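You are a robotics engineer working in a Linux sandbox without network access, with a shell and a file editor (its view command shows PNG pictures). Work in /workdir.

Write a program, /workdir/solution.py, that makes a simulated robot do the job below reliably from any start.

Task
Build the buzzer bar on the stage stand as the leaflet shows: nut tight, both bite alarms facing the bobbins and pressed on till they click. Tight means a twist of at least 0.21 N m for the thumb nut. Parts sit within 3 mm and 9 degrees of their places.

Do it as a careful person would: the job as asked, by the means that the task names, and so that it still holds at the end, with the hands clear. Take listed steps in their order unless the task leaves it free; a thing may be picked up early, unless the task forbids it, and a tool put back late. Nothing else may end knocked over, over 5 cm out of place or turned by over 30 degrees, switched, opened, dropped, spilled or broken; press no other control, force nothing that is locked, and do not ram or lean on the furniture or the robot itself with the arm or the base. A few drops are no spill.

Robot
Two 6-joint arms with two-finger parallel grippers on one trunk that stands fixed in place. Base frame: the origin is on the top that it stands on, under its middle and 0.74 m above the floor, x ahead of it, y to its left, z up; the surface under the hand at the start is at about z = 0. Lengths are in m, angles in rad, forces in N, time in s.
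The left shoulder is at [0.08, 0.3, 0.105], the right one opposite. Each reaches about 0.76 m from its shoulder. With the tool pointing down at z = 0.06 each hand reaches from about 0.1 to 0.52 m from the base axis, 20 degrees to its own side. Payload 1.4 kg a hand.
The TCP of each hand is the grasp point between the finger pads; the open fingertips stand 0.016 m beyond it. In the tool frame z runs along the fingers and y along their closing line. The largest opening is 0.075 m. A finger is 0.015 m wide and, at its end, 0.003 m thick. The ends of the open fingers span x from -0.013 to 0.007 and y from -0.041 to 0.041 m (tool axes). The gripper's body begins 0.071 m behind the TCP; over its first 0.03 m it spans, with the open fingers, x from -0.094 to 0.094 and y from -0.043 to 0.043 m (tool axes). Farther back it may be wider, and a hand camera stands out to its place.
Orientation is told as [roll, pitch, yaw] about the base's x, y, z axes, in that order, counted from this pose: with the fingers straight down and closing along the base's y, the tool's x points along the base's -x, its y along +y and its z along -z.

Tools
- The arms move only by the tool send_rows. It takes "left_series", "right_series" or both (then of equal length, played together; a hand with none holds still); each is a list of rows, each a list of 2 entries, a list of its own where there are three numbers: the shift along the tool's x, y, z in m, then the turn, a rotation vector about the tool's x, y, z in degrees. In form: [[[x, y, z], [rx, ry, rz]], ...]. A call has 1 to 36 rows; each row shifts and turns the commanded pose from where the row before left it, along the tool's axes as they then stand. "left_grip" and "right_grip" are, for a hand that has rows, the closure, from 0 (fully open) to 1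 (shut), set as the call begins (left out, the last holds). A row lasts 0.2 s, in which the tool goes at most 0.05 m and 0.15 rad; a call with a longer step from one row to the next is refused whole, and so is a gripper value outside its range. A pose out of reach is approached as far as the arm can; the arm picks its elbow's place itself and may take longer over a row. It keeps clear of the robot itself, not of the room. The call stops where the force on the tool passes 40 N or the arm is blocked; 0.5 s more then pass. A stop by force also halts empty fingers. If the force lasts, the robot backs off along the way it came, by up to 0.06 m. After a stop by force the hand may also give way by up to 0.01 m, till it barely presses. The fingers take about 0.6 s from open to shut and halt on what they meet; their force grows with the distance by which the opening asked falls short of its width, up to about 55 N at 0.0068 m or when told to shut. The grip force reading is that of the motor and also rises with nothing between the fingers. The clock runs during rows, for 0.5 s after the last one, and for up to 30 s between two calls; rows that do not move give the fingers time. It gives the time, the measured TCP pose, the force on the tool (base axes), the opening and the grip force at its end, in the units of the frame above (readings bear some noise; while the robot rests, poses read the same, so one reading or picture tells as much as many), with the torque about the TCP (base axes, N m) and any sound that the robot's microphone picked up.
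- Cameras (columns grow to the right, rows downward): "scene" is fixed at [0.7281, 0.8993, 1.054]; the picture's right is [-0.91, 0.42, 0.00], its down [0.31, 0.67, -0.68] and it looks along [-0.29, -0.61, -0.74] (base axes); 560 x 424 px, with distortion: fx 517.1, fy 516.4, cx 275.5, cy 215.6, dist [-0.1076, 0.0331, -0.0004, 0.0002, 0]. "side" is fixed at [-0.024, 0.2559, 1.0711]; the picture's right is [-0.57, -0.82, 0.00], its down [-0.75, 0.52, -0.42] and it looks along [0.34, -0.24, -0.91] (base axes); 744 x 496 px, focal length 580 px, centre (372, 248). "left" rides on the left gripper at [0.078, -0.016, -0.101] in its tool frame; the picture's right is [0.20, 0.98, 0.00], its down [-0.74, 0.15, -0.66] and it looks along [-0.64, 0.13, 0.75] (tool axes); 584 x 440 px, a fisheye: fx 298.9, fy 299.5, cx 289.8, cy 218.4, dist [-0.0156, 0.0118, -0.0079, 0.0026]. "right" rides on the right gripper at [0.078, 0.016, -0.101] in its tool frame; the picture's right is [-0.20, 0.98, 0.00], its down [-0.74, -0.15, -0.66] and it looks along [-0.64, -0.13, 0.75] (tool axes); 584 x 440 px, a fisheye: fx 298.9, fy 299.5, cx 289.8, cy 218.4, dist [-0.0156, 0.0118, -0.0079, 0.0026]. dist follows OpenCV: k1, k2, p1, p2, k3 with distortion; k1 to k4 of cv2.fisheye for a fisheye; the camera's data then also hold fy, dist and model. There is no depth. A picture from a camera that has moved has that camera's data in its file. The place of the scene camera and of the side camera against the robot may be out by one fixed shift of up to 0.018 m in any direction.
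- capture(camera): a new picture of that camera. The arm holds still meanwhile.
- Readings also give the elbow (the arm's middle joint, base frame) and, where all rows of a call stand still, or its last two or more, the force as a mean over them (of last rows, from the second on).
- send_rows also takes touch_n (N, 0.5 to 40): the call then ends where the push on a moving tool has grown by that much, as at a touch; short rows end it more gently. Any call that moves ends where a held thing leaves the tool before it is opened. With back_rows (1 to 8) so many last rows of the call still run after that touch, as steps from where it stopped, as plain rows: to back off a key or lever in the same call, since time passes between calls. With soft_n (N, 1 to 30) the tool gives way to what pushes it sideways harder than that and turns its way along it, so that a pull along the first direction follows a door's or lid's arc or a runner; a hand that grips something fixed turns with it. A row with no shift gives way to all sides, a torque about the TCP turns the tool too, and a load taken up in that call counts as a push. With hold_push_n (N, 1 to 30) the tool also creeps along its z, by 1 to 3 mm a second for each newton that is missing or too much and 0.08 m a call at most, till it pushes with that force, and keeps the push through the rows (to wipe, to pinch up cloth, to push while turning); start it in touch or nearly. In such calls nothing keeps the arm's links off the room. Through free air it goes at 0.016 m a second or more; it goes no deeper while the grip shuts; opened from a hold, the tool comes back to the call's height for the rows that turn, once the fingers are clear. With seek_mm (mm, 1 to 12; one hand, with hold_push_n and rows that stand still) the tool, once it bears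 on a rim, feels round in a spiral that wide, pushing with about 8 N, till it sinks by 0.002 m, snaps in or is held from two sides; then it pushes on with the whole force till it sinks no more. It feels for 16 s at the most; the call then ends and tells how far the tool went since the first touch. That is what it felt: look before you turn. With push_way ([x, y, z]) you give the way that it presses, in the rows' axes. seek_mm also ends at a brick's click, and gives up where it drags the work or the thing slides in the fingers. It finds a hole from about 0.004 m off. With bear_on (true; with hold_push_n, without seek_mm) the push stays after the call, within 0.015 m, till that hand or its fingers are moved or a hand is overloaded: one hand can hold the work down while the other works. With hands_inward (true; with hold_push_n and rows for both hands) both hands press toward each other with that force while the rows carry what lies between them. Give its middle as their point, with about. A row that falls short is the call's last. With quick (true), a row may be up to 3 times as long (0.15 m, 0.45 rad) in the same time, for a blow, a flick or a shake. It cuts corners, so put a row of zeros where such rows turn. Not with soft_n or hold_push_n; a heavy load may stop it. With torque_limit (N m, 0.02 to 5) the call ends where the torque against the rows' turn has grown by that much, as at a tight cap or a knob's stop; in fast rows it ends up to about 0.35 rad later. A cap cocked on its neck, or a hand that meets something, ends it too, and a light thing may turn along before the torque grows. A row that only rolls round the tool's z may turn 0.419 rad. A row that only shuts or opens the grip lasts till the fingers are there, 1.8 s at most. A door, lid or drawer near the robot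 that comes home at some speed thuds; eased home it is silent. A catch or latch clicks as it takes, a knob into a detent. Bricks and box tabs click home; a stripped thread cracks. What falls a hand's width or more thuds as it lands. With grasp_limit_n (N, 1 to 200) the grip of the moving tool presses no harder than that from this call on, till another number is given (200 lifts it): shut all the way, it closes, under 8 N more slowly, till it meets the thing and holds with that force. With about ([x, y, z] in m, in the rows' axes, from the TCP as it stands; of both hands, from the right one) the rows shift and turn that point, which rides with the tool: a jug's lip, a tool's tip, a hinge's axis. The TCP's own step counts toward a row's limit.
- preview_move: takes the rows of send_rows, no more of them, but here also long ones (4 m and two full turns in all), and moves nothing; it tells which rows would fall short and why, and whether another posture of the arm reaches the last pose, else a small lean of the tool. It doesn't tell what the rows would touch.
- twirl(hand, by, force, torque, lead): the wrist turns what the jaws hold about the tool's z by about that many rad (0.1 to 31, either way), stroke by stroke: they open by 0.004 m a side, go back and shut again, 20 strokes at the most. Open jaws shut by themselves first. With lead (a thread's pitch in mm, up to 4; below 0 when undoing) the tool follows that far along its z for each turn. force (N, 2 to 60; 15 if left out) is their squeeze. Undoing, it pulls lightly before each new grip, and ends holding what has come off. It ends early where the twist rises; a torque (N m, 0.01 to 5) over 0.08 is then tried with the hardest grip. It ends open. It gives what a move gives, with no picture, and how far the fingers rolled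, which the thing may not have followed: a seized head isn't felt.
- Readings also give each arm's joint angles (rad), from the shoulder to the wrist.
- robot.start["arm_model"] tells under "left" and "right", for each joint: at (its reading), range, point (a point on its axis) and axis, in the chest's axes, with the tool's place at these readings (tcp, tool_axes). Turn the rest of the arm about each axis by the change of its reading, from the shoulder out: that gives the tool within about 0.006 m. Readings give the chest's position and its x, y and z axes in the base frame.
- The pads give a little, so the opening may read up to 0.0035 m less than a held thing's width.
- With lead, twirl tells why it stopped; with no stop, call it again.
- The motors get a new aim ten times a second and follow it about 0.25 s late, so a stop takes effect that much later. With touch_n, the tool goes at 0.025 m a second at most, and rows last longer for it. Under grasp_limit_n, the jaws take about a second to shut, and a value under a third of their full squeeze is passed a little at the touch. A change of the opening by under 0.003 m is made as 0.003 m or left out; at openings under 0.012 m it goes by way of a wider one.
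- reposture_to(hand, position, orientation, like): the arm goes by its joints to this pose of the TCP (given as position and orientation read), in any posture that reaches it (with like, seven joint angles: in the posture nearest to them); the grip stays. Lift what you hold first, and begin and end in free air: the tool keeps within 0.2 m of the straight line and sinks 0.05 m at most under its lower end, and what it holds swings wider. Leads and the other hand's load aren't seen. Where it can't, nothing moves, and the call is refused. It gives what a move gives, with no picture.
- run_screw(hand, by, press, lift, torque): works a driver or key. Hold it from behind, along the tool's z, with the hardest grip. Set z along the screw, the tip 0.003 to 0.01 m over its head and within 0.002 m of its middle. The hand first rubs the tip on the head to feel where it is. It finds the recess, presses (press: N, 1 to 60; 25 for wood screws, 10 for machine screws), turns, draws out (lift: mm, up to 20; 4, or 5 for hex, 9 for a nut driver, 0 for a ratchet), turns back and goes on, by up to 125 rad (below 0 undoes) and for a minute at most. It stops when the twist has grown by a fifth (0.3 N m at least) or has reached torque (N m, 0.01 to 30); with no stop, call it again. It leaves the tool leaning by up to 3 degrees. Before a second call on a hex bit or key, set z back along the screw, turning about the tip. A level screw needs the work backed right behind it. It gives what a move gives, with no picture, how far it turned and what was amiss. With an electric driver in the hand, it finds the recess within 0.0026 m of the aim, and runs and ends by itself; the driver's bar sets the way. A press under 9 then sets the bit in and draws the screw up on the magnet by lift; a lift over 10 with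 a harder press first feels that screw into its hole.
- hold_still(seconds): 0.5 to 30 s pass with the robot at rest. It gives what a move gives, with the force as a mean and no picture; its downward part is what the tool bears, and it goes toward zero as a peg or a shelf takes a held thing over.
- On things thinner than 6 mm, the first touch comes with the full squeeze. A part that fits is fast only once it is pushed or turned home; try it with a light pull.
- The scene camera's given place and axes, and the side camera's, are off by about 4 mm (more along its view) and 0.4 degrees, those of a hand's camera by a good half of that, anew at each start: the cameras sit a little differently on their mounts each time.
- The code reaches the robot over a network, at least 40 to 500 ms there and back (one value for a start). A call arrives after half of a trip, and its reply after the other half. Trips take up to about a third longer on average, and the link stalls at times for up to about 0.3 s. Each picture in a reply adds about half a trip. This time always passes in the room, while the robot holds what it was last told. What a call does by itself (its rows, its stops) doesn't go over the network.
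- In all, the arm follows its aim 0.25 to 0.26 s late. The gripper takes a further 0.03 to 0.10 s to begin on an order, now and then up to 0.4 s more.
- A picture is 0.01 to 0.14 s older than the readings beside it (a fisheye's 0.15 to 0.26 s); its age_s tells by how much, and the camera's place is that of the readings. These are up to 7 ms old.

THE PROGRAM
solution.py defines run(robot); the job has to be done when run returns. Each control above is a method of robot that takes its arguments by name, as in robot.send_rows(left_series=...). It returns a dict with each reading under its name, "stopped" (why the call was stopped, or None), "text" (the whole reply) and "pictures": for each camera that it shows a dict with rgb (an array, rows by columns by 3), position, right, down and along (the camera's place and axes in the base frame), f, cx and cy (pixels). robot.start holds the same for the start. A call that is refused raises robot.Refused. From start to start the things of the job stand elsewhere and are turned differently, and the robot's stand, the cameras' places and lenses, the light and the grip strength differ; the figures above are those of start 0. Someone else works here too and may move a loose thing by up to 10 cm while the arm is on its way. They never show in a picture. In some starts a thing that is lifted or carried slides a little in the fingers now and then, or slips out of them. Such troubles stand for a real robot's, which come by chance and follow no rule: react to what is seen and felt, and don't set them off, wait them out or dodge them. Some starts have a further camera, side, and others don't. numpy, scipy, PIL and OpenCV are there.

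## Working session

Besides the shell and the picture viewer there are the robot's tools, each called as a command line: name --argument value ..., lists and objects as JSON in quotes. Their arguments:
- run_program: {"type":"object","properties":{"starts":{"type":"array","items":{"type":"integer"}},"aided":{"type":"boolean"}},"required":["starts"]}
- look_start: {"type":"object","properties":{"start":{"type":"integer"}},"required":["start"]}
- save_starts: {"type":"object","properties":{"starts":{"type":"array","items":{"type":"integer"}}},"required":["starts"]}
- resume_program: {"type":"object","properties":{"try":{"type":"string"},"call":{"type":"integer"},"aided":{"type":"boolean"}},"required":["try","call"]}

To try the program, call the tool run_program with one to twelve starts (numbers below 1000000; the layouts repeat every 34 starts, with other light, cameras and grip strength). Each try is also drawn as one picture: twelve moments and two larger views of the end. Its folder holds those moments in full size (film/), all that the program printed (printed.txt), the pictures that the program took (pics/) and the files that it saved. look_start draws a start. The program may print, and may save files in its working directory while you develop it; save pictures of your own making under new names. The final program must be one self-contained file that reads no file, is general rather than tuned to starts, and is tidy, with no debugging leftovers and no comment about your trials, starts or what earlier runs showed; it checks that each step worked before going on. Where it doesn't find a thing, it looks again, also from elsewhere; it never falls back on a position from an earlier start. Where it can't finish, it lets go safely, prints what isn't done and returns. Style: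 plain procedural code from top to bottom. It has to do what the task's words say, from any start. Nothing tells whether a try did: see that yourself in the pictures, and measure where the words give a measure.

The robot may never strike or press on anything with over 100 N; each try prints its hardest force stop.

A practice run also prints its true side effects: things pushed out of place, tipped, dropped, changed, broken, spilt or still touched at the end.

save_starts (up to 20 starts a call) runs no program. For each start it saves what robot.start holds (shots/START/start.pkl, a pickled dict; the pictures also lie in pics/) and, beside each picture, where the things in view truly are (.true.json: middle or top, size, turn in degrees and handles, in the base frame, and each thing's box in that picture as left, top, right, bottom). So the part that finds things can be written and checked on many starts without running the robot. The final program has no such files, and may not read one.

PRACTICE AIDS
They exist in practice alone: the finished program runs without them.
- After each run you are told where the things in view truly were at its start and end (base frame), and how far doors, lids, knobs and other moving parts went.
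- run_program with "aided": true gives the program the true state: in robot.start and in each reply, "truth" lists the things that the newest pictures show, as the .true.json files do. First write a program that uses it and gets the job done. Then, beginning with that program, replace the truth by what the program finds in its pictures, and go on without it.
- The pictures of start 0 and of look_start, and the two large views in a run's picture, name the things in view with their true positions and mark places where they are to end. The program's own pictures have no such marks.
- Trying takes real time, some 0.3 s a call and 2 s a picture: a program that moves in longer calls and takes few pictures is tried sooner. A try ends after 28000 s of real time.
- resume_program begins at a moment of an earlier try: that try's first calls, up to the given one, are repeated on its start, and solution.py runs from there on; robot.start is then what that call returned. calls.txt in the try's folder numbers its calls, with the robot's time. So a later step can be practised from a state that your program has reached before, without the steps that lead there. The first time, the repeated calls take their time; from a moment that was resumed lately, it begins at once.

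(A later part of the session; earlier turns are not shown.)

```bash
cd /workdir; d=$(ls -d runs/009*); grep -v -E "^   seen" $d/log.txt | cut -c1-200 | head -150; head -5 $d/calls.txt; wc -l $d/calls.txt
```

```text
look 1 left
found leaflet 0 [ 0.698 -0.287 -0.732] 1.493 {sha=0.96 agr=0.25 col=0.00 see=1.00 len=23 step=1.8}
found stand 0 [0.33  0.034 1.898] 1.339 {sha=0.78 agr=0.74 col=0.00 see=1.00 len=584 step=3.3}
found ears 0 [0.354 0.184 0.827] 1.649 {sha=0.91 agr=0.69 col=0.00 see=0.96 len=432 step=1.2}
found blue alarm 2 [ 0.457 -0.084 -0.233] 1.293 {sha=0.80 agr=0.64 col=0.60 see=1.00 len=167 step=3.0}
found peg block 0 [0.405 0.285 1.623] 1.764 {sha=0.84 agr=0.95 col=0.00 see=1.00 len=196 step=1.8}
found peg block 0 [ 0.398 -0.314  1.852] 1.335 {sha=0.64 agr=0.99 col=0.00 see=0.71 len=74 step=2.4}
found nut 0 [ 0.359 -0.222  3.098] 1.864 {sha=0.88 agr=0.96 col=0.00 see=1.00 len=54 step=0.7}
found red bobbin 0 [0.504 0.102 0.22 ] 1.808 {sha=0.86 agr=0.84 col=0.73 see=1.00 len=121 step=0.8}
found blue bobbin 0 [ 0.441 -0.005  0.426] 1.638 {sha=0.84 agr=0.89 col=0.98 see=1.00 len=125 step=0.9}
look 2 right
   vague leaflet False 0.769 171.328 -0.596 {sha=0.28 agr=0.55 col=0.00 see=0.81 len=405 step=4.9}
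found leaflet 0 [ 0.67  -0.15  -1.562] 1.619 {sha=0.97 agr=0.96 col=0.00 see=0.71 len=480 step=3.0}
found arm 0 [0.525 0.4   0.069] 1.616 {sha=0.78 agr=0.82 col=0.00 see=1.00 len=89 step=0.9}
look 3 left
found red alarm 3 [ 0.247  0.228 -1.104] 1.388 {sha=0.72 agr=0.95 col=0.88 see=1.00 len=417 step=2.4}
look 4 right
found ears 0 [ 0.278 -0.194  2.028] 1.597 {sha=0.90 agr=0.62 col=0.00 see=1.00 len=620 step=1.1}
found arm 0 [ 0.199 -0.138 -2.922] 1.568 {sha=0.82 agr=0.94 col=0.00 see=1.00 len=258 step=2.1}
look 5 left
look 6 left
look 7 right
found bar 0 [0.162 0.061 0.136] 1.324 {sha=0.84 agr=0.60 col=0.00 see=0.73 len=306 step=1.1}
look 8 left
look 9 left
look 10 left
   vague red alarm True 0.657 97.268 -0.163 {sha=0.57 agr=0.84 col=0.81 see=0.60 len=269 step=1.5}
READY True
MARK ready 20 43.100
site nut 0.067 0.067 False
site arm 0.065 0.065 False
site ears 0.245 0.245 False
site ears 0.252 0.252 False
site blue alarm 0.176 0.176 False
site red bobbin 0.088 0.129 False
site blue bobbin 0.214 0.113 False
MARK step 0 bar 20 43.100
PICK bar right 0.290 0.051 0.000 [ 0.002 -0.     0.018 -3.115  0.     0.41 ] [0.171 0.066 0.018]
look 11 right
look 12 right
   vague bar True 0.602 289.607 -0.160 {sha=0.54 agr=0.76 col=0.00 see=0.61 len=901 step=1.9}
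pick: not there [-0.001  0.     0.     0.001 -0.001 -0.004]
look 13 right
   vague peg block True 1.000 61.510 -0.215 {sha=0.49 agr=0.33 col=0.00 see=1.00 len=152 step=2.3}
PICK bar right 0.282 0.051 0.000 [ 0.002 -0.     0.018 -3.115  0.     0.41 ] [0.171 0.066 0.018]
look 14 right
look 15 right
at grip [ 0.027  0.125  0.816 -3.239 -1.086  1.335] [-0.4, -0.4, 1.3]
closed 27.700 28.600 32.400
look 16 right
   TRUTH bar abs [ 2.789 -2.308  0.856] rel [nan nan nan] tilt 0.400 0.000 dyaw 0.000
FIT bar 0.655
look 17 right
   TRUTH bar abs [ 1.428 -6.066  0.517] rel [nan nan nan] tilt 0.500 1.000 dyaw -0.300
lined [-1.254 -0.969 37.808  8.56   4.197  2.701]
look 18 right
   TRUTH bar abs [ 1.49  -5.992  0.65 ] rel [nan nan nan] tilt 0.500 1.000 dyaw 0.500
lined [-0.762 -0.798 32.972 -1.487  1.111 -1.932]
look 19 right
   TRUTH bar abs [ 1.803 -6.172  1.352] rel [nan nan nan] tilt 0.200 2.000 dyaw 0.200
lined [-1.195 -0.905 31.14  -0.537 -2.181 -0.983]
lined [-0.331 -0.185 31.347 -0.478 -1.004 -1.973]
MARK lined 44 92.400
lower 26.000 [-0.898 -0.693 26.123 -1.397 -2.733 -1.717] [4.9, 3.9, 1.6] None
lower 22.000 [-0.383 -0.938 21.817 -3.301 -3.458 -1.195] [3.5, 4.8, 0.4] None
lower 18.000 [-0.598 -0.535 18.312 -1.28  -2.366 -1.709] [4.2, 3.4, 0.0] None
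lower 14.000 [-0.26  -0.467 14.407 -1.314 -4.232 -1.714] [7.3, 7.3, 2.1] None
lower 10.000 [ 0.267 -0.52   9.606 -3.256 -5.045 -1.195] [2.7, 2.6, 0.1] None
lower 6.000 [-0.019 -0.883  5.396 -5.143 -4.901 -0.676] [4.7, 4.1, -0.3] None
lower 2.000 [ 0.255 -0.865  2.501 -1.175 -2.951 -1.704] [4.4, 3.4, 3.8] None
lower -1.000 [ 0.119 -1.05   2.2   -1.078 -0.905 -1.695] [4.5, 4.9, 5.0] None
wiggle [ 0.697 -0.511  2.111  0.877  0.084 -2.211] [2.1, 3.6, 5.0]
wiggle [ 0.72  -0.365  2.005 -2.652 -1.099 31.615] [-5.4, -4.1, 0.6]
wiggle [ 0.591 -0.159  2.004 -1.189  0.161  6.326] [-8.0, -4.5, 0.5]
wiggle [ -0.187  -1.116   2.179  -4.518  -1.353 -23.682] [-4.1, -3.3, -0.4]
wiggle [ 0.213 -0.67   2.286 -4.819 -1.507 -7.659] [4.4, 4.3, 6.3]
wiggle [ 0.122 -1.201  2.284 -0.586 -2.004 27.082] [3.1, 3.5, 3.4]
wiggle [-0.018 -1.109  2.186  0.822  0.174  5.8  ] [5.7, 4.0, 6.0]
wiggle [  0.39   -0.552   2.502  -1.29    5.599 -24.427] [1.8, 2.7, 0.8]
wiggle [ 0.146 -0.736  1.991 -2.8    2.425 -3.153] [-8.3, -5.9, -1.7]
lower -1.000 [ 0.144 -0.64   2.291 -2.802  2.428 -3.153] [-4.0, -2.9, 0.4] None
wiggle [ 0.71  -0.426  2.104 -1.819  4.393 -1.402] [1.6, 3.2, 5.1]
wiggle [ 0.728 -0.431  2.104 -5.658  3.984 44.449] [-5.4, -4.4, -0.9]
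wiggle [ 0.347 -0.352  1.892 -7.849  2.494  8.176] [-3.5, -1.9, 3.0]
wiggle [  0.499  -0.532   1.882  -7.332  -1.034 -27.901] [-4.5, -4.7, 0.4]
wiggle [ 0.04  -0.759  2.286 -4.664  2.555 -5.631] [4.9, 3.8, 5.4]
wiggle [-0.273 -1.363  2.087 -1.767  3.91  45.391] [3.6, 1.4, 5.0]
wiggle [-0.405 -0.99   2.389  1.928  5.183  7.555] [5.8, 4.3, 4.8]
wiggle [  0.155  -0.799   2.303   4.88    7.453 -37.021] [3.6, 3.6, 4.4]
wiggle [ 0.373 -0.575  1.888  0.072  0.384 -5.95 ] [-8.0, -5.3, -1.5]
lower -1.000 [ 0.173 -0.775  1.985  0.083  0.379 -5.951] [2.6, 2.3, 5.2] None
wiggle [ 1.006 -0.413  2.009  4.033  4.245 -4.986] [2.9, 4.1, 6.5]
wiggle [ 0.879 -0.472  1.814 -0.114  6.825 56.894] [-6.6, -4.7, -0.2]
wiggle [ 0.176 -0.25   2.3   -2.764  6.419  1.876] [-2.6, -1.8, -0.2]
wiggle [  0.297  -0.486   2.079  -5.317  -1.067 -32.427] [-7.9, -7.3, 0.5]
wiggle [-0.228 -1.425  2.275 -2.791  0.476 -5.168] [3.4, 2.7, 5.0]
wiggle [-0.668 -2.097  2.178 -1.096  3.75  61.147] [0.9, 1.6, 3.3]
wiggle [-0.67  -1.62   2.394  5.05   9.119  3.762] [6.4, 4.7, 5.0]
wiggle [  0.801  -0.396   2.406   4.76    4.494 -40.028] [6.3, 5.2, 5.2]
wiggle [ 0.608 -0.469  1.801  0.215  4.395 -5.934] [-7.2, -5.4, 1.3]
look 20 right
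MARK step 1 nut 84 136.900
PICK nut right 0.054 0.051 0.000 [-0.002  0.     0.018  0.     2.88   0.   ] [ 0.359 -0.214  0.018]
look 21 right
   shifted bar {sha=0.71 agr=0.37 col=0.00 see=0.80 len=432 step=5.1}
look 22 right
at grip [-0.38  -0.221 -0.723  1.582  6.9    2.87 ] [-1.1, -0.4, 1.3]
closed 28.500 29.400 32.400
look 23 right
   TRUTH nut abs [ 0.5   -5.317 -0.258] rel [-2.548 -0.359  0.723] tilt 0.200 0.000 dyaw 134.100
FIT nut 0.470
look 24 right
   TRUTH nut abs [ 4.221 -4.971 -0.758] rel [ 0.536 -0.113  0.058] tilt 0.500 0.000 dyaw 28.500
lined [ 0.589  0.378 22.488  3.694  1.621  1.237]
look 25 right
   TRUTH nut abs [ 4.505 -5.039 -0.875] rel [ 0.695 -0.235 -0.095] tilt 0.400 0.000 dyaw 29.300
lined [-0.469  0.109 20.624  3.908  4.209  2.348]
look 26 right
   TRUTH nut abs [ 3.889 -5.615 -1.08 ] rel [ 0.125 -0.773 -0.319] tilt 0.300 0.000 dyaw 29.300
lined [-0.776  0.093 18.681 -2.803 -0.145  4.429]
lined [ 0.578 -0.862 18.261  2.043 -2.811 -4.667]
lined [-0.464  0.979 17.984  1.422 -0.931 -5.263]
lined [-0.037 -0.203 17.102 -2.152 -3.827  1.084]
MARK lined 103 165.800
lower 13.600 [-0.066 -0.302 13.529 -2.723 -1.947  1.509] [1.3, 1.1, 0.8] None
lower 10.600 [-0.484 -0.205  9.243 -4.246 -0.322  1.937] [2.2, 2.4, 1.6] None
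lower 7.600 [-0.217 -0.169  8.772 -1.6    1.38   0.188] [4.9, 6.4, 6.5] None
lower 4.600 [-0.872 -0.814  8.286  1.788  4.22   0.724] [4.1, 4.0, 11.8] None
MARK nut on 107 170.800
look 27 right
   vague nut True 1.000 52.951 -0.492 {sha=0.36 agr=0.57 col=0.00 see=1.00 len=199 step=1.0}
   vague blue bobbin True 1.000 35.737 -1.259 {sha=0.00 agr=-1.00 col=0.00 see=1.00 len=20 step=0.0}
MARK end 110 175.300
1 3.1 s send_rows
2 6.3 s send_rows
3 6.7 s capture
4 10.6 s capture
5 14.7 s send_rows
110 runs/009_start0/calls.txt
```

```bash
cd /workdir; ls; wc -l src/*.py dev/*.py
```

```text
dev
pics
runs
shots
solution.py
src
start0
   154 src/a_geom.py
   162 src/b_solids.py
   138 src/c_models.py
   253 src/d_edges.py
   153 src/e_world.py
   179 src/f_motion.py
   113 src/g_look.py
    54 src/h_track.py
   269 src/i_find.py
   158 src/j_grips.py
    18 src/k_steps.py
   365 src/l_work.py
    16 dev/aid.py
    72 dev/ba.py
    11 dev/cl.py
    12 dev/core.py
    10 dev/data.py
    21 dev/det1.py
     9 dev/det2.py
    13 dev/det3.py
    23 dev/det4.py
    18 dev/det5.py
    27 dev/det6.py
    14 dev/det7.py
    10 dev/err.py
    28 dev/err2.py
    18 dev/err3.py
    84 dev/explore.py
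    25 dev/fake.py
    41 dev/fing.py
    31 dev/fit1.py
    21 dev/hand0.py
    50 dev/harness.py
     9 dev/jt.py
    45 dev/kin.py
    34 dev/mot.py
    11 dev/ov.py
    40 dev/plan1.py
    12 dev/plan2.py
    21 dev/replay.py
    41 dev/shapes.py
    29 dev/stats.py
    14 dev/t1.py
    11 dev/t2.py
     7 dev/t3.py
    15 dev/t4.py
    19 dev/t5.py
    11 dev/t6.py
     3 dev/t7.py
    17 dev/t8.py
    17 dev/t9.py
    16 dev/top.py
    12 dev/top2.py
    35 dev/view.py
    16 dev/why.py
  3005 total
```

```bash
cd /workdir; cat src/a_geom.py src/b_solids.py src/c_models.py
```

```text
import functools
import itertools
import math

import cv2
import numpy as np
from scipy.ndimage import distance_transform_edt
from scipy.spatial.transform import Rotation

MM = 0.001
DEG = math.pi / 180
HANDS = ("left", "right")
UP = np.array([0.0, 0.0, 1.0])


# ---------------------------------------------------------------- geometry

def shift(x=0.0, y=0.0, z=0.0):
    pose = np.eye(4)
    pose[:3, 3] = x, y, z
    return pose


def turn(axis, angle):
    """Turn about x, y or z (axis 0, 1, 2); an array of angles gives an array of poses."""
    angle = np.asarray(angle, float)
    pose = np.zeros(angle.shape + (4, 4))
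    i, j = (axis + 1) % 3, (axis + 2) % 3
    pose[..., axis, axis] = pose[..., 3, 3] = 1
    pose[..., i, i] = pose[..., j, j] = np.cos(angle)
    pose[..., j, i] = np.sin(angle)
    pose[..., i, j] = -np.sin(angle)
    return pose


def rot_x(angle):
    return turn(0, angle)


def rot_y(angle):
    return turn(1, angle)


def rot_z(angle):
    return turn(2, angle)


def inv(pose):
    out = np.zeros_like(pose)
    out[..., :3, :3] = np.swapaxes(pose[..., :3, :3], -1, -2)
    out[..., :3, 3] = -np.einsum("...ij,...j->...i", out[..., :3, :3], pose[..., :3, 3])
    out[..., 3, 3] = 1
    return out


def carry(pose, points):
    """Points (n, 3) given in a frame, told in the frame that the pose (or poses) is told in."""
    return np.asarray(points) @ np.swapaxes(pose[..., :3, :3], -1, -2) + pose[..., None, :3, 3]


def from_step(step):
    """The pose of a shift (first three numbers) and a rotation vector (last three)."""
    pose = shift(*step[:3])
    pose[:3, :3] = cv2.Rodrigues(np.array(step[3:6], float))[0]
    return pose


def to_step(pose):
    return np.r_[pose[:3, 3], Rotation.from_matrix(pose[:3, :3]).as_rotvec()]


def blend(a, b, share):
    return a @ from_step(to_step(inv(a) @ b) * share)


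def wrap(angle, period=2 * math.pi):
    return (angle + period / 2) % period - period / 2


def unit(v):
    return v / (np.linalg.norm(v, axis=-1, keepdims=True) + 1e-12)


def yaw_of(pose):
    return math.atan2(pose[1, 0] - pose[0, 1], pose[0, 0] + pose[1, 1])


def tilt_of(pose):
    return math.acos(np.clip(pose[2, 2], -1, 1))


def level(x, y, z, yaw):
    return shift(x, y, z) @ rot_z(yaw)


# ---------------------------------------------------------------- the arms

DOWN = np.diag([-1.0, 1.0, -1.0, 1.0])
SIDE = {"left": 1, "right": -1}
SHOULDER_OUT, UPPER_ARM, FOREARM, WRIST, TCP = 0.02, 0.264, (-0.06, 0.245), 0.074, (0.044, 0.0, 0.1663)
JOINT_LOW = np.array([-2.2, -0.75, 0.45, -1.535, -1.45, -2.059])
JOINT_HIGH = np.array([2.2, 2.05, 3.05, 1.535, 1.45, 2.059])


def arm_base(hand):
    return np.array([0.06, 0.3 * SIDE[hand], 0.105])


def joint_frames(hand, q):
    """The frames of the six joints and of the tool, for joint angles of shape (..., 6)."""
    q = np.asarray(q, float)
    offsets = [arm_base(hand), (SHOULDER_OUT, 0, 0), (0, 0, UPPER_ARM), (FOREARM[0], 0, FOREARM[1]),
               (0, 0, WRIST), (0, 0, 0)]
    frames, pose = [], np.eye(4)
    for i, axis in enumerate((2, 1, 1, 1, 0, 2)):
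        pose = pose @ shift(*offsets[i]) @ turn(axis, q[..., i])
        frames.append(pose)
    return frames + [pose @ shift(*TCP)]


def tool_at(hand, q):
    return joint_frames(hand, q)[6]


def joints_for(hand, pose):
    """Joint angles for tool poses (..., 4, 4), and how far they stay from their limits."""
    axes = pose[..., :3, :3]
    wrist = pose[..., :3, 3] - axes @ np.array(TCP) - arm_base(hand)
    swing = np.arctan2(wrist[..., 1], wrist[..., 0])
    axes = rot_z(-swing)[..., :3, :3] @ axes
    pitch = np.arctan2(axes[..., 0, 2], axes[..., 2, 2])
    out = np.hypot(wrist[..., 0], wrist[..., 1]) - SHOULDER_OUT - WRIST * np.sin(pitch)
    up = wrist[..., 2] - WRIST * np.cos(pitch)
    fore = math.hypot(*FOREARM)
    bend = np.arccos(np.clip((out ** 2 + up ** 2 - UPPER_ARM ** 2 - fore ** 2) / (2 * UPPER_ARM * fore), -1, 1))
    shoulder = np.arctan2(out, up) - np.arctan2(fore * np.sin(bend), UPPER_ARM + fore * np.cos(bend))
    elbow = bend - math.atan2(*FOREARM)
    q = np.stack([swing, shoulder, elbow, wrap(pitch - shoulder - elbow), -np.arcsin(np.clip(axes[..., 1, 2], -1, 1)),
                  np.arctan2(axes[..., 1, 0], axes[..., 1, 1])], -1)
    return q, np.minimum(q - JOINT_LOW, JOINT_HIGH - q).min(-1)


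def read_pose(reply, hand):
    pose = shift(*reply[hand + "_position"])
    pose[:3, :3] = Rotation.from_euler("xyz", reply[hand + "_orientation"]).as_matrix()
    return pose @ DOWN


def camera_mount(hand):
    s = SIDE[hand]
    u, _, v = np.linalg.svd(np.array([[0.2 * s, -0.74, -0.644], [0.98, 0.153 * s, 0.132 * s], [0, -0.657, 0.754]]))
    pose = shift(0.078, -0.016 * s, -0.101)
    pose[:3, :3] = u @ v
    return pose


# ---------------------------------------------------------------- solids

PAINTS = ("table", "black", "grey", "steel", "red", "blue", "brass", "lime", "wood", "paper", "hand")
PAINT = {name: number for number, name in enumerate(PAINTS)}
STEEL, RED, BLUE = PAINT["steel"], PAINT["red"], PAINT["blue"]


def rect(x0, x1, y0, y1, z, corner=0.0):
    """A ring of points (mm) round a rectangle, with rounded corners if asked."""
    ring = []
    for k, (x, y) in enumerate(((x1 - corner, y1 - corner), (x0 + corner, y1 - corner),
                                (x0 + corner, y0 + corner), (x1 - corner, y0 + corner))):
        for a in (np.array([0, 0.5, 1]) + k) * math.pi / 2 if corner else [0]:
            ring.append((x + corner * math.cos(a), y + corner * math.sin(a), z))
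    return np.array(ring)


def square(x, y, z, width):
    return rect(x - width / 2, x + width / 2, y - width / 2, y + width / 2, z)


def circle(x, y, z, width, count=16):
    a = np.arange(count) * 2 * math.pi / count
    radius = width / (1 + math.cos(math.pi / count))
    return np.c_[x + radius * np.cos(a), y + radius * np.sin(a), np.full(count, z)]


def face_plane(corners, middle):
    spokes = corners - corners.mean(0)
    normal = unit(np.cross(spokes, np.roll(spokes, -1, 0)).sum(0))
    normal *= np.sign(normal @ (corners.mean(0) - middle))
    return np.r_[normal, (corners @ normal).max()]


def faces_of(rings):
    """The planes of the two ends, and row by row those of the sides, of a solid lofted through rings."""
    middle, count = rings.mean((0, 1)), rings.shape[1]
    sides = [[face_plane(np.array([a[i], a[(i + 1) % count], b[(i + 1) % count], b[i]]), middle) for i in range(count)]
             for a, b in zip(rings, rings[1:])]
    return [face_plane(rings[0], middle), face_plane(rings[-1], middle)], sides


def solid(paint, *rings, hole=None, pose=np.eye(4), edges=True):
    """A convex solid lofted through rings (mm), with a six-sided hull. A hole is a ring drawn on both end faces."""
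    rings = np.array(rings, float)
    low, high = rings.min((0, 1)), rings.max((0, 1))
    hull = rings if rings.shape[:2] == (2, 4) else [rect(low[0], high[0], low[1], high[1], z) for z in (low[2], high[2])]
    rings, hull = carry(pose, rings * MM), carry(pose, np.array(hull) * MM)
    levels, count = rings.shape[:2]
    ends, sides = faces_of(rings)
    lines = []
    for k, i in itertools.product(range(levels), range(count)):
        below, above = ends[0] if k == 0 else sides[k - 1][i], ends[1] if k == levels - 1 else sides[k][i]
        lines.append((rings[k, i], rings[k, (i + 1) % count], below[:3], above[:3], 0))
        if k < levels - 1:
            lines.append((rings[k, i], rings[k + 1, i], sides[k][i - 1][:3], sides[k][i][:3], int(count > 6)))
    if hole is not None:
        for end, ring in zip(ends, rings[[0, -1]]):
            rim = np.c_[hole[:, :2] * MM, np.full(len(hole), ring[0, 2])]
            lines += [(a, b, end[:3], end[:3], 2) for a, b in zip(rim, np.roll(rim, -1, 0))]
    hull_ends, hull_sides = faces_of(hull)
    middle = hull.mean((0, 1))
    return dict(paint=PAINT[paint], points=rings.reshape(-1, 3), planes=np.vstack([ends] + sides),
                lines=lines if edges else [], middle=middle, radius=np.linalg.norm(hull - middle, axis=2).max(),
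                corners=hull.reshape(8, 3), walls=np.vstack([hull_ends] + hull_sides))


def block(paint, x0, x1, y0, y1, z0, z1, **more):
    return solid(paint, rect(x0, x1, y0, y1, z0), rect(x0, x1, y0, y1, z1), **more)


def rod(paint, x, y, z0, z1, width, **more):
    return solid(paint, circle(x, y, z0, width), circle(x, y, z1, width), **more)


def model(solids, spacing=1.5 * MM):
    """Gathers solids into arrays, with sample points along all their edges."""
    shape = {key: np.array([s[key] for s in solids]) for key in ("paint", "middle", "radius", "corners", "walls")}
    points = np.vstack([s["points"] for s in solids])
    centre = (points.min(0) + points.max(0)) / 2
    shape.update(planes=[s["planes"] for s in solids], points=points, centre=centre,
                 size=np.linalg.norm(points - centre, axis=1).max())
    lines = [line + (number,) for number, s in enumerate(solids) for line in s["lines"]]
    if lines:
        a, b, first, second, kind, owner = (np.array(column) for column in zip(*lines))
        length = np.linalg.norm(b - a, axis=1)
        counts = np.maximum(1, np.round(length / spacing)).astype(int)
        line = np.repeat(np.arange(len(lines)), counts)
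        share = np.concatenate([(np.arange(n) + 0.5) / n for n in counts])
        shape.update(at=a[line] + (b - a)[line] * share[:, None], way=unit(b - a)[line], first=first[line],
                     second=second[line], kind=kind[line], owner=owner[line], length=(length / counts)[line])
    return shape


def cast(things, eye, rays):
    """For unit rays from an eye: distance to the first solid, its paint, and which of the (model, pose) pairs it is."""
    depth, paint, which = np.full(len(rays), np.inf), np.zeros(len(rays), int), np.full(len(rays), -1)
    for number, (shape, pose) in enumerate(things):
        origin, ways = (eye - pose[:3, 3]) @ pose[:3, :3], rays @ pose[:3, :3]
        toward = shape["middle"] - origin
        along = ways @ toward.T
        near = ((toward ** 2).sum(1) - np.maximum(along, 0) ** 2) < shape["radius"] ** 2
        for k in np.flatnonzero(near.any(0)):
            some = np.flatnonzero(near[:, k])
            planes = shape["planes"][k]
            slope = ways[some] @ planes[:, :3].T
            reach = (planes[:, 3] - planes[:, :3] @ origin) / np.where(slope == 0, 1e-12, slope)
            enter, leave = np.where(slope < 0, reach, 0).max(1), np.where(slope >= 0, reach, np.inf).min(1)
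            hit = (enter > 0) & (enter < leave) & (enter < depth[some])
            depth[some[hit]], paint[some[hit]], which[some[hit]] = enter[hit], shape["paint"][k], number
    return depth, paint, which


# ---------------------------------------------------------------- cameras

def camera_pose(picture):
    u, _, v = np.linalg.svd(np.c_[picture["right"], picture["down"], picture["along"]])
    pose = shift(*picture["position"])
    pose[:3, :3] = u @ v
    return pose


def project(picture, points):
    """Pixels of points that are told in the camera's own frame."""
    x, y, z = points[..., 0], points[..., 1], points[..., 2]
    k = picture.get("dist", np.zeros(5))
    if picture.get("model") == "fisheye":
        off = np.hypot(x, y) + 1e-12
        angle = np.minimum(np.arctan2(off, z), 1.5)
        scale = angle * (1 + sum(k[i] * angle ** (2 * i + 2) for i in range(4))) / off
        a, b = x * scale, y * scale
    else:
        a, b = np.clip(x / np.maximum(z, 1e-6), -1.2, 1.2), np.clip(y / np.maximum(z, 1e-6), -1.2, 1.2)
        r2 = a * a + b * b
        scale = 1 + r2 * (k[0] + r2 * (k[1] + r2 * k[4]))
        a, b = (a * scale + 2 * k[2] * a * b + k[3] * (r2 + 2 * a * a),
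                b * scale + k[2] * (r2 + 2 * b * b) + 2 * k[3] * a * b)
    return np.stack([picture["f"] * a + picture["cx"], picture.get("fy", picture["f"]) * b + picture["cy"]], -1)


def rays_of(picture, pixels):
    """Unit rays, in the camera's own frame, through pixels."""
    focal = np.array([picture["f"], picture.get("fy", picture["f"])])
    flat = (pixels - [picture["cx"], picture["cy"]]) / focal
    for _ in range(4):
        if picture.get("model") == "fisheye":
            angle = np.linalg.norm(flat, axis=-1, keepdims=True) + 1e-9
            rays = np.concatenate([flat * np.sin(angle) / angle, np.cos(angle)], -1)
        else:
            rays = unit(np.concatenate([flat, np.ones_like(flat[..., :1])], -1))
        flat = flat + (pixels - project(picture, rays)) / focal
    return rays


def sample(image, pixels):
    """Values of an image at pixels of any shape (..., 2)."""
    flat = pixels.reshape(-1, 2).astype(np.float32)
    grid = np.vstack([flat, np.zeros((-len(flat) % 512, 2), np.float32)]).reshape(-1, 512, 2)
    values = cv2.remap(image, grid, None, cv2.INTER_LINEAR, borderMode=cv2.BORDER_REPLICATE)
    return values.reshape((-1,) + image.shape[2:])[:len(flat)].reshape(pixels.shape[:-1] + image.shape[2:])


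# ---------------------------------------------------------------- the things of the job
# Measures in mm. Seen from the front of the finished set, x runs to the right, y to the back and z up.

def stand_solids():
    washers = [rod("steel", 44 * i, 31.5 * j, 7.5, 8.4, 17.7) for i in (-1, 1) for j in (-1, 1)]
    return [block("black", -54.3, 54.3, -41.7, 41.7, 0, 7.5), *washers,
            solid("steel", circle(0, 0, 7.5, 34), circle(0, 0, 13.4, 34), circle(0, 0, 17.5, 22)),
            rod("steel", 0, 0, 17.5, 55.4, 21.8), rod("steel", 0, 0, 55.4, 61.5, 27),
            solid("steel", square(0, 0, 61.5, 11.9), square(0, 0, 71.4, 11.9), square(0, 0, 74.3, 8)),
            rod("steel", 0, 0, 74.3, 91, 7.7)]


def bar_solids():
    solids = [block("black", -14.3, 14.3, -14.3, 14.3, 0, 12.8, hole=square(0, 0, 0, 12.4))]
    for s in (-1, 1):
        a, b = np.array([13 * s, 1.8]), np.array([85 * s, -36])
        across = unit((b - a)[::-1] * [-1, 1]) * 6.4
        ring = np.array([a - across, b - across, b + across, a + across])
        solids += [solid("black", np.c_[ring, [0] * 4], np.c_[ring, [12.8] * 4]), rod("black", 85 * s, -30, 0, 13, 29),
                   solid("steel", *(square(85 * s, -30, z, width) for z, width in ((13, 9.8), (40.5, 9.8), (43.6, 6))))]
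    return solids


def arm_solids():
    return [block("steel", -12.8, 12.8, -12.8, 12.8, 0, 6.9, hole=square(0, 0, 0, 10.8)),
            block("steel", -4.7, 4.7, -50.5, -12, 0, 6.8), rod("steel", 0, -58, 0, 6.8, 18.8),
            rod("steel", 0, -58, 6.8, 27.2, 3.6)]


def ears_solids():
    rods = [part for x in (-18, 18) for part in (rod("grey", x, 24, 6.6, 112, 5.2), rod("lime", x, 24, 112, 119.3, 6.7))]
    return [block("black", -12.7, 12.7, -12.7, 14.5, 0, 6.8, hole=square(0, 0, 0, 10.9)),
            block("black", -23.5, 23.5, 13.6, 29.7, 0, 6.6), *rods]


def alarm_solids(colour):
    horns = [solid("grey", rect(*sorted((4.1 * s, 21 * s)), -11.4, 11.4, 62.5),
                   rect(*sorted((14.9 * s, 20 * s)), -11.4, 11.4, 85.5)) for s in (-1, 1)]
    body = solid("grey", rect(-18.5, 18.5, -11.5, 11.5, 13.6, 1.5), rect(-20.7, 20.7, -13.7, 13.7, 16.4, 2.9),
                 rect(-20.7, 20.7, -13.7, 13.7, 62.5, 2.9))
    knobs = [rod("steel", x, 45, 13.7, 19.5, 10, pose=rot_x(math.pi / 2), edges=False) for x in (-10, 10)]
    return [block(colour, -10.7, 10.7, -10.7, 10.7, 0, 13.6, hole=square(0, 0, 0, 11)), body, *horns, *knobs]


def bobbin_solids(colour):
    return [rod("steel", 0, 0, 0, 4.5, 19.4), rod(colour, 0, 0, 4.5, 22.6, 19),
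            rod("steel", 0, 0, 22.6, 26.6, 19.4, hole=circle(0, 0, 0, 5.6, 10))]


def nut_solids():
    return [rod("brass", 0, 0, 0, 11.5, 29.4, hole=circle(0, 0, 0, 8.5, 10))]


def peg_solids():
    return [block("wood", -34.6, 34.6, -34.6, 34.6, 0, 11), rod("wood", 0, 0, 11, 22.6, 7)]


def leaflet_solids():
    return [block("paper", -210, 210, 0, 3, 0, 305, pose=shift(0, -0.0965, 0.002) @ rot_x(-30 * DEG)),
            solid("paper", rect(-170, 170, -80, 96, 0), rect(-170, 170, 15, 20, 180), edges=False)]


WALL = model([block("table", -900, 900, 105, 200, 0, 900, edges=False)])


# ---------------------------------------------------------------- the robot's shape

OPEN = 0.075
# Cuts through a finger: z, the span in x, and the thickness. The first set encloses it, the second traces its tip.
FINGER_CUTS = ((16, -7, 6.5, 3.4), (-4, -23, 7, 6.5), (-35, -46, 9, 15), (-48, -66, 9, 20), (-56, -100, 9, 24),
               (-69, -100, 9, 24))
TIP_CUTS = ((16, -5.2, 5.4, 3.3), (3.7, -16.3, 4.7, 5.0), (-30, -38.7, 9.7, 10.3))


def finger_solids(cuts, side, inner=0.0):
    rings = [[(x1, side * inner, z), (x1, side * (inner + thick), z), (x0, side * (inner + thick), z), (x0, side * inner, z)]
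             for z, x0, x1, thick in cuts]
    return [solid("hand", a, b) for a, b in zip(rings, rings[1:])]


def palm_solids(hand):
    camera = camera_mount(hand)
    return [block("hand", -92, 7, -45, 45, -95, -62), rod("hand", -44, 0, -150, -95, 62),
            block("hand", -16, 16, -16, 16, -34, -2, pose=camera),
            solid("hand", *([(x, y + j, z + k) for j, k in ((-7, -7), (7, -7), (7, 7), (-7, 7))]
                            for x, y, z in ((-15, 0, -125), (80, -16 * SIDE[hand], -118))))]


FINGERS = {side: model(finger_solids(FINGER_CUTS, side)) for side in (-1, 1)}
OPEN_TIPS = model(finger_solids(TIP_CUTS, -1, 37.8) + finger_solids(TIP_CUTS, 1, 37.8))
PALMS = {hand: model(palm_solids(hand)) for hand in HANDS}
LINKS = [model([block("hand", *size, edges=False) for size in sizes]) for sizes in (
    [(-35, 55, -45, 45, -50, 35)],
    [(-30, 30, -33, 33, -20, 215), (-34, 34, -45, 45, 215, 298)],
    [(-90, 30, -33, 33, -32, 40), (-88, -32, -30, 30, 40, 190), (-92, -28, -40, 40, 190, 278)],
    [(-90, 30, -33, 33, 20, 106)],
    [(-36, 36, -32, 32, -32, 20)])]
FIXTURES = model([rod("hand", 0, 0, 0, 75, 116, edges=False), rod("hand", 0, 0, 75, 900, 72, edges=False)]
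                 + [block("hand", 14, 106, y - 48, y + 48, 0, 66, edges=False) for y in (-300, 300)]
                 + [block("hand", 6, 116, y - 106, y + 106, 0, 6, edges=False) for y in (-300, 300)])


def hand_bodies(hand, tool, opening):
    return [(FINGERS[side], tool @ shift(0, side * opening / 2, 0)) for side in (-1, 1)] + [(PALMS[hand], tool)]


# ---------------------------------------------------------------- the set as the leaflet shows it

def lying(shape, tilt):
    """The pose in which a shape, tilted like this, rests on the table."""
    return shift(0, 0, -carry(tilt, shape["points"])[:, 2].min()) @ tilt


def kind(solids, clear, tilts=(), steady=1, turns=1, spacing=1.5 * MM, slack=(0.0, 0.0)):
    """A sort of thing: its shape, the share of its edges that shows in a clear sight of it, the ways it can lie
    and how many of them need no prop, how many turns about z leave it the same, and by what shift and turn a fit of it may be out."""
    shape = model(solids, spacing)
    return dict(shape=shape, clear=clear, steady=steady, turns=turns, slack=slack,
                rests=[np.eye(4)] + [lying(shape, tilt) for tilt in tilts])


ALARM_TILTS = [rot_x(angle * DEG) for angle in (81, 97, 68)]
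KINDS = {
    "leaflet": kind(leaflet_solids(), 0.88, spacing=8 * MM),
    "stand": kind(stand_solids(), 0.73, turns=2),
    "bar": kind(bar_solids(), 0.7),
    "ears": kind(ears_solids(), 0.84),
    "red alarm": kind(alarm_solids("red"), 0.73, ALARM_TILTS, steady=2),
    "blue alarm": kind(alarm_solids("blue"), 0.73, ALARM_TILTS, steady=2),
    "peg block": kind(peg_solids(), 0.68, turns=4, slack=(4 * MM, 4 * DEG)),
    "nut": kind(nut_solids(), 0.85, turns=24),
    "red bobbin": kind(bobbin_solids("red"), 0.7, turns=24),
    "blue bobbin": kind(bobbin_solids("blue"), 0.7, turns=24),
    "arm": kind(arm_solids(), 0.57),
}
PAIRS = ("peg block", "ears", "arm")
```

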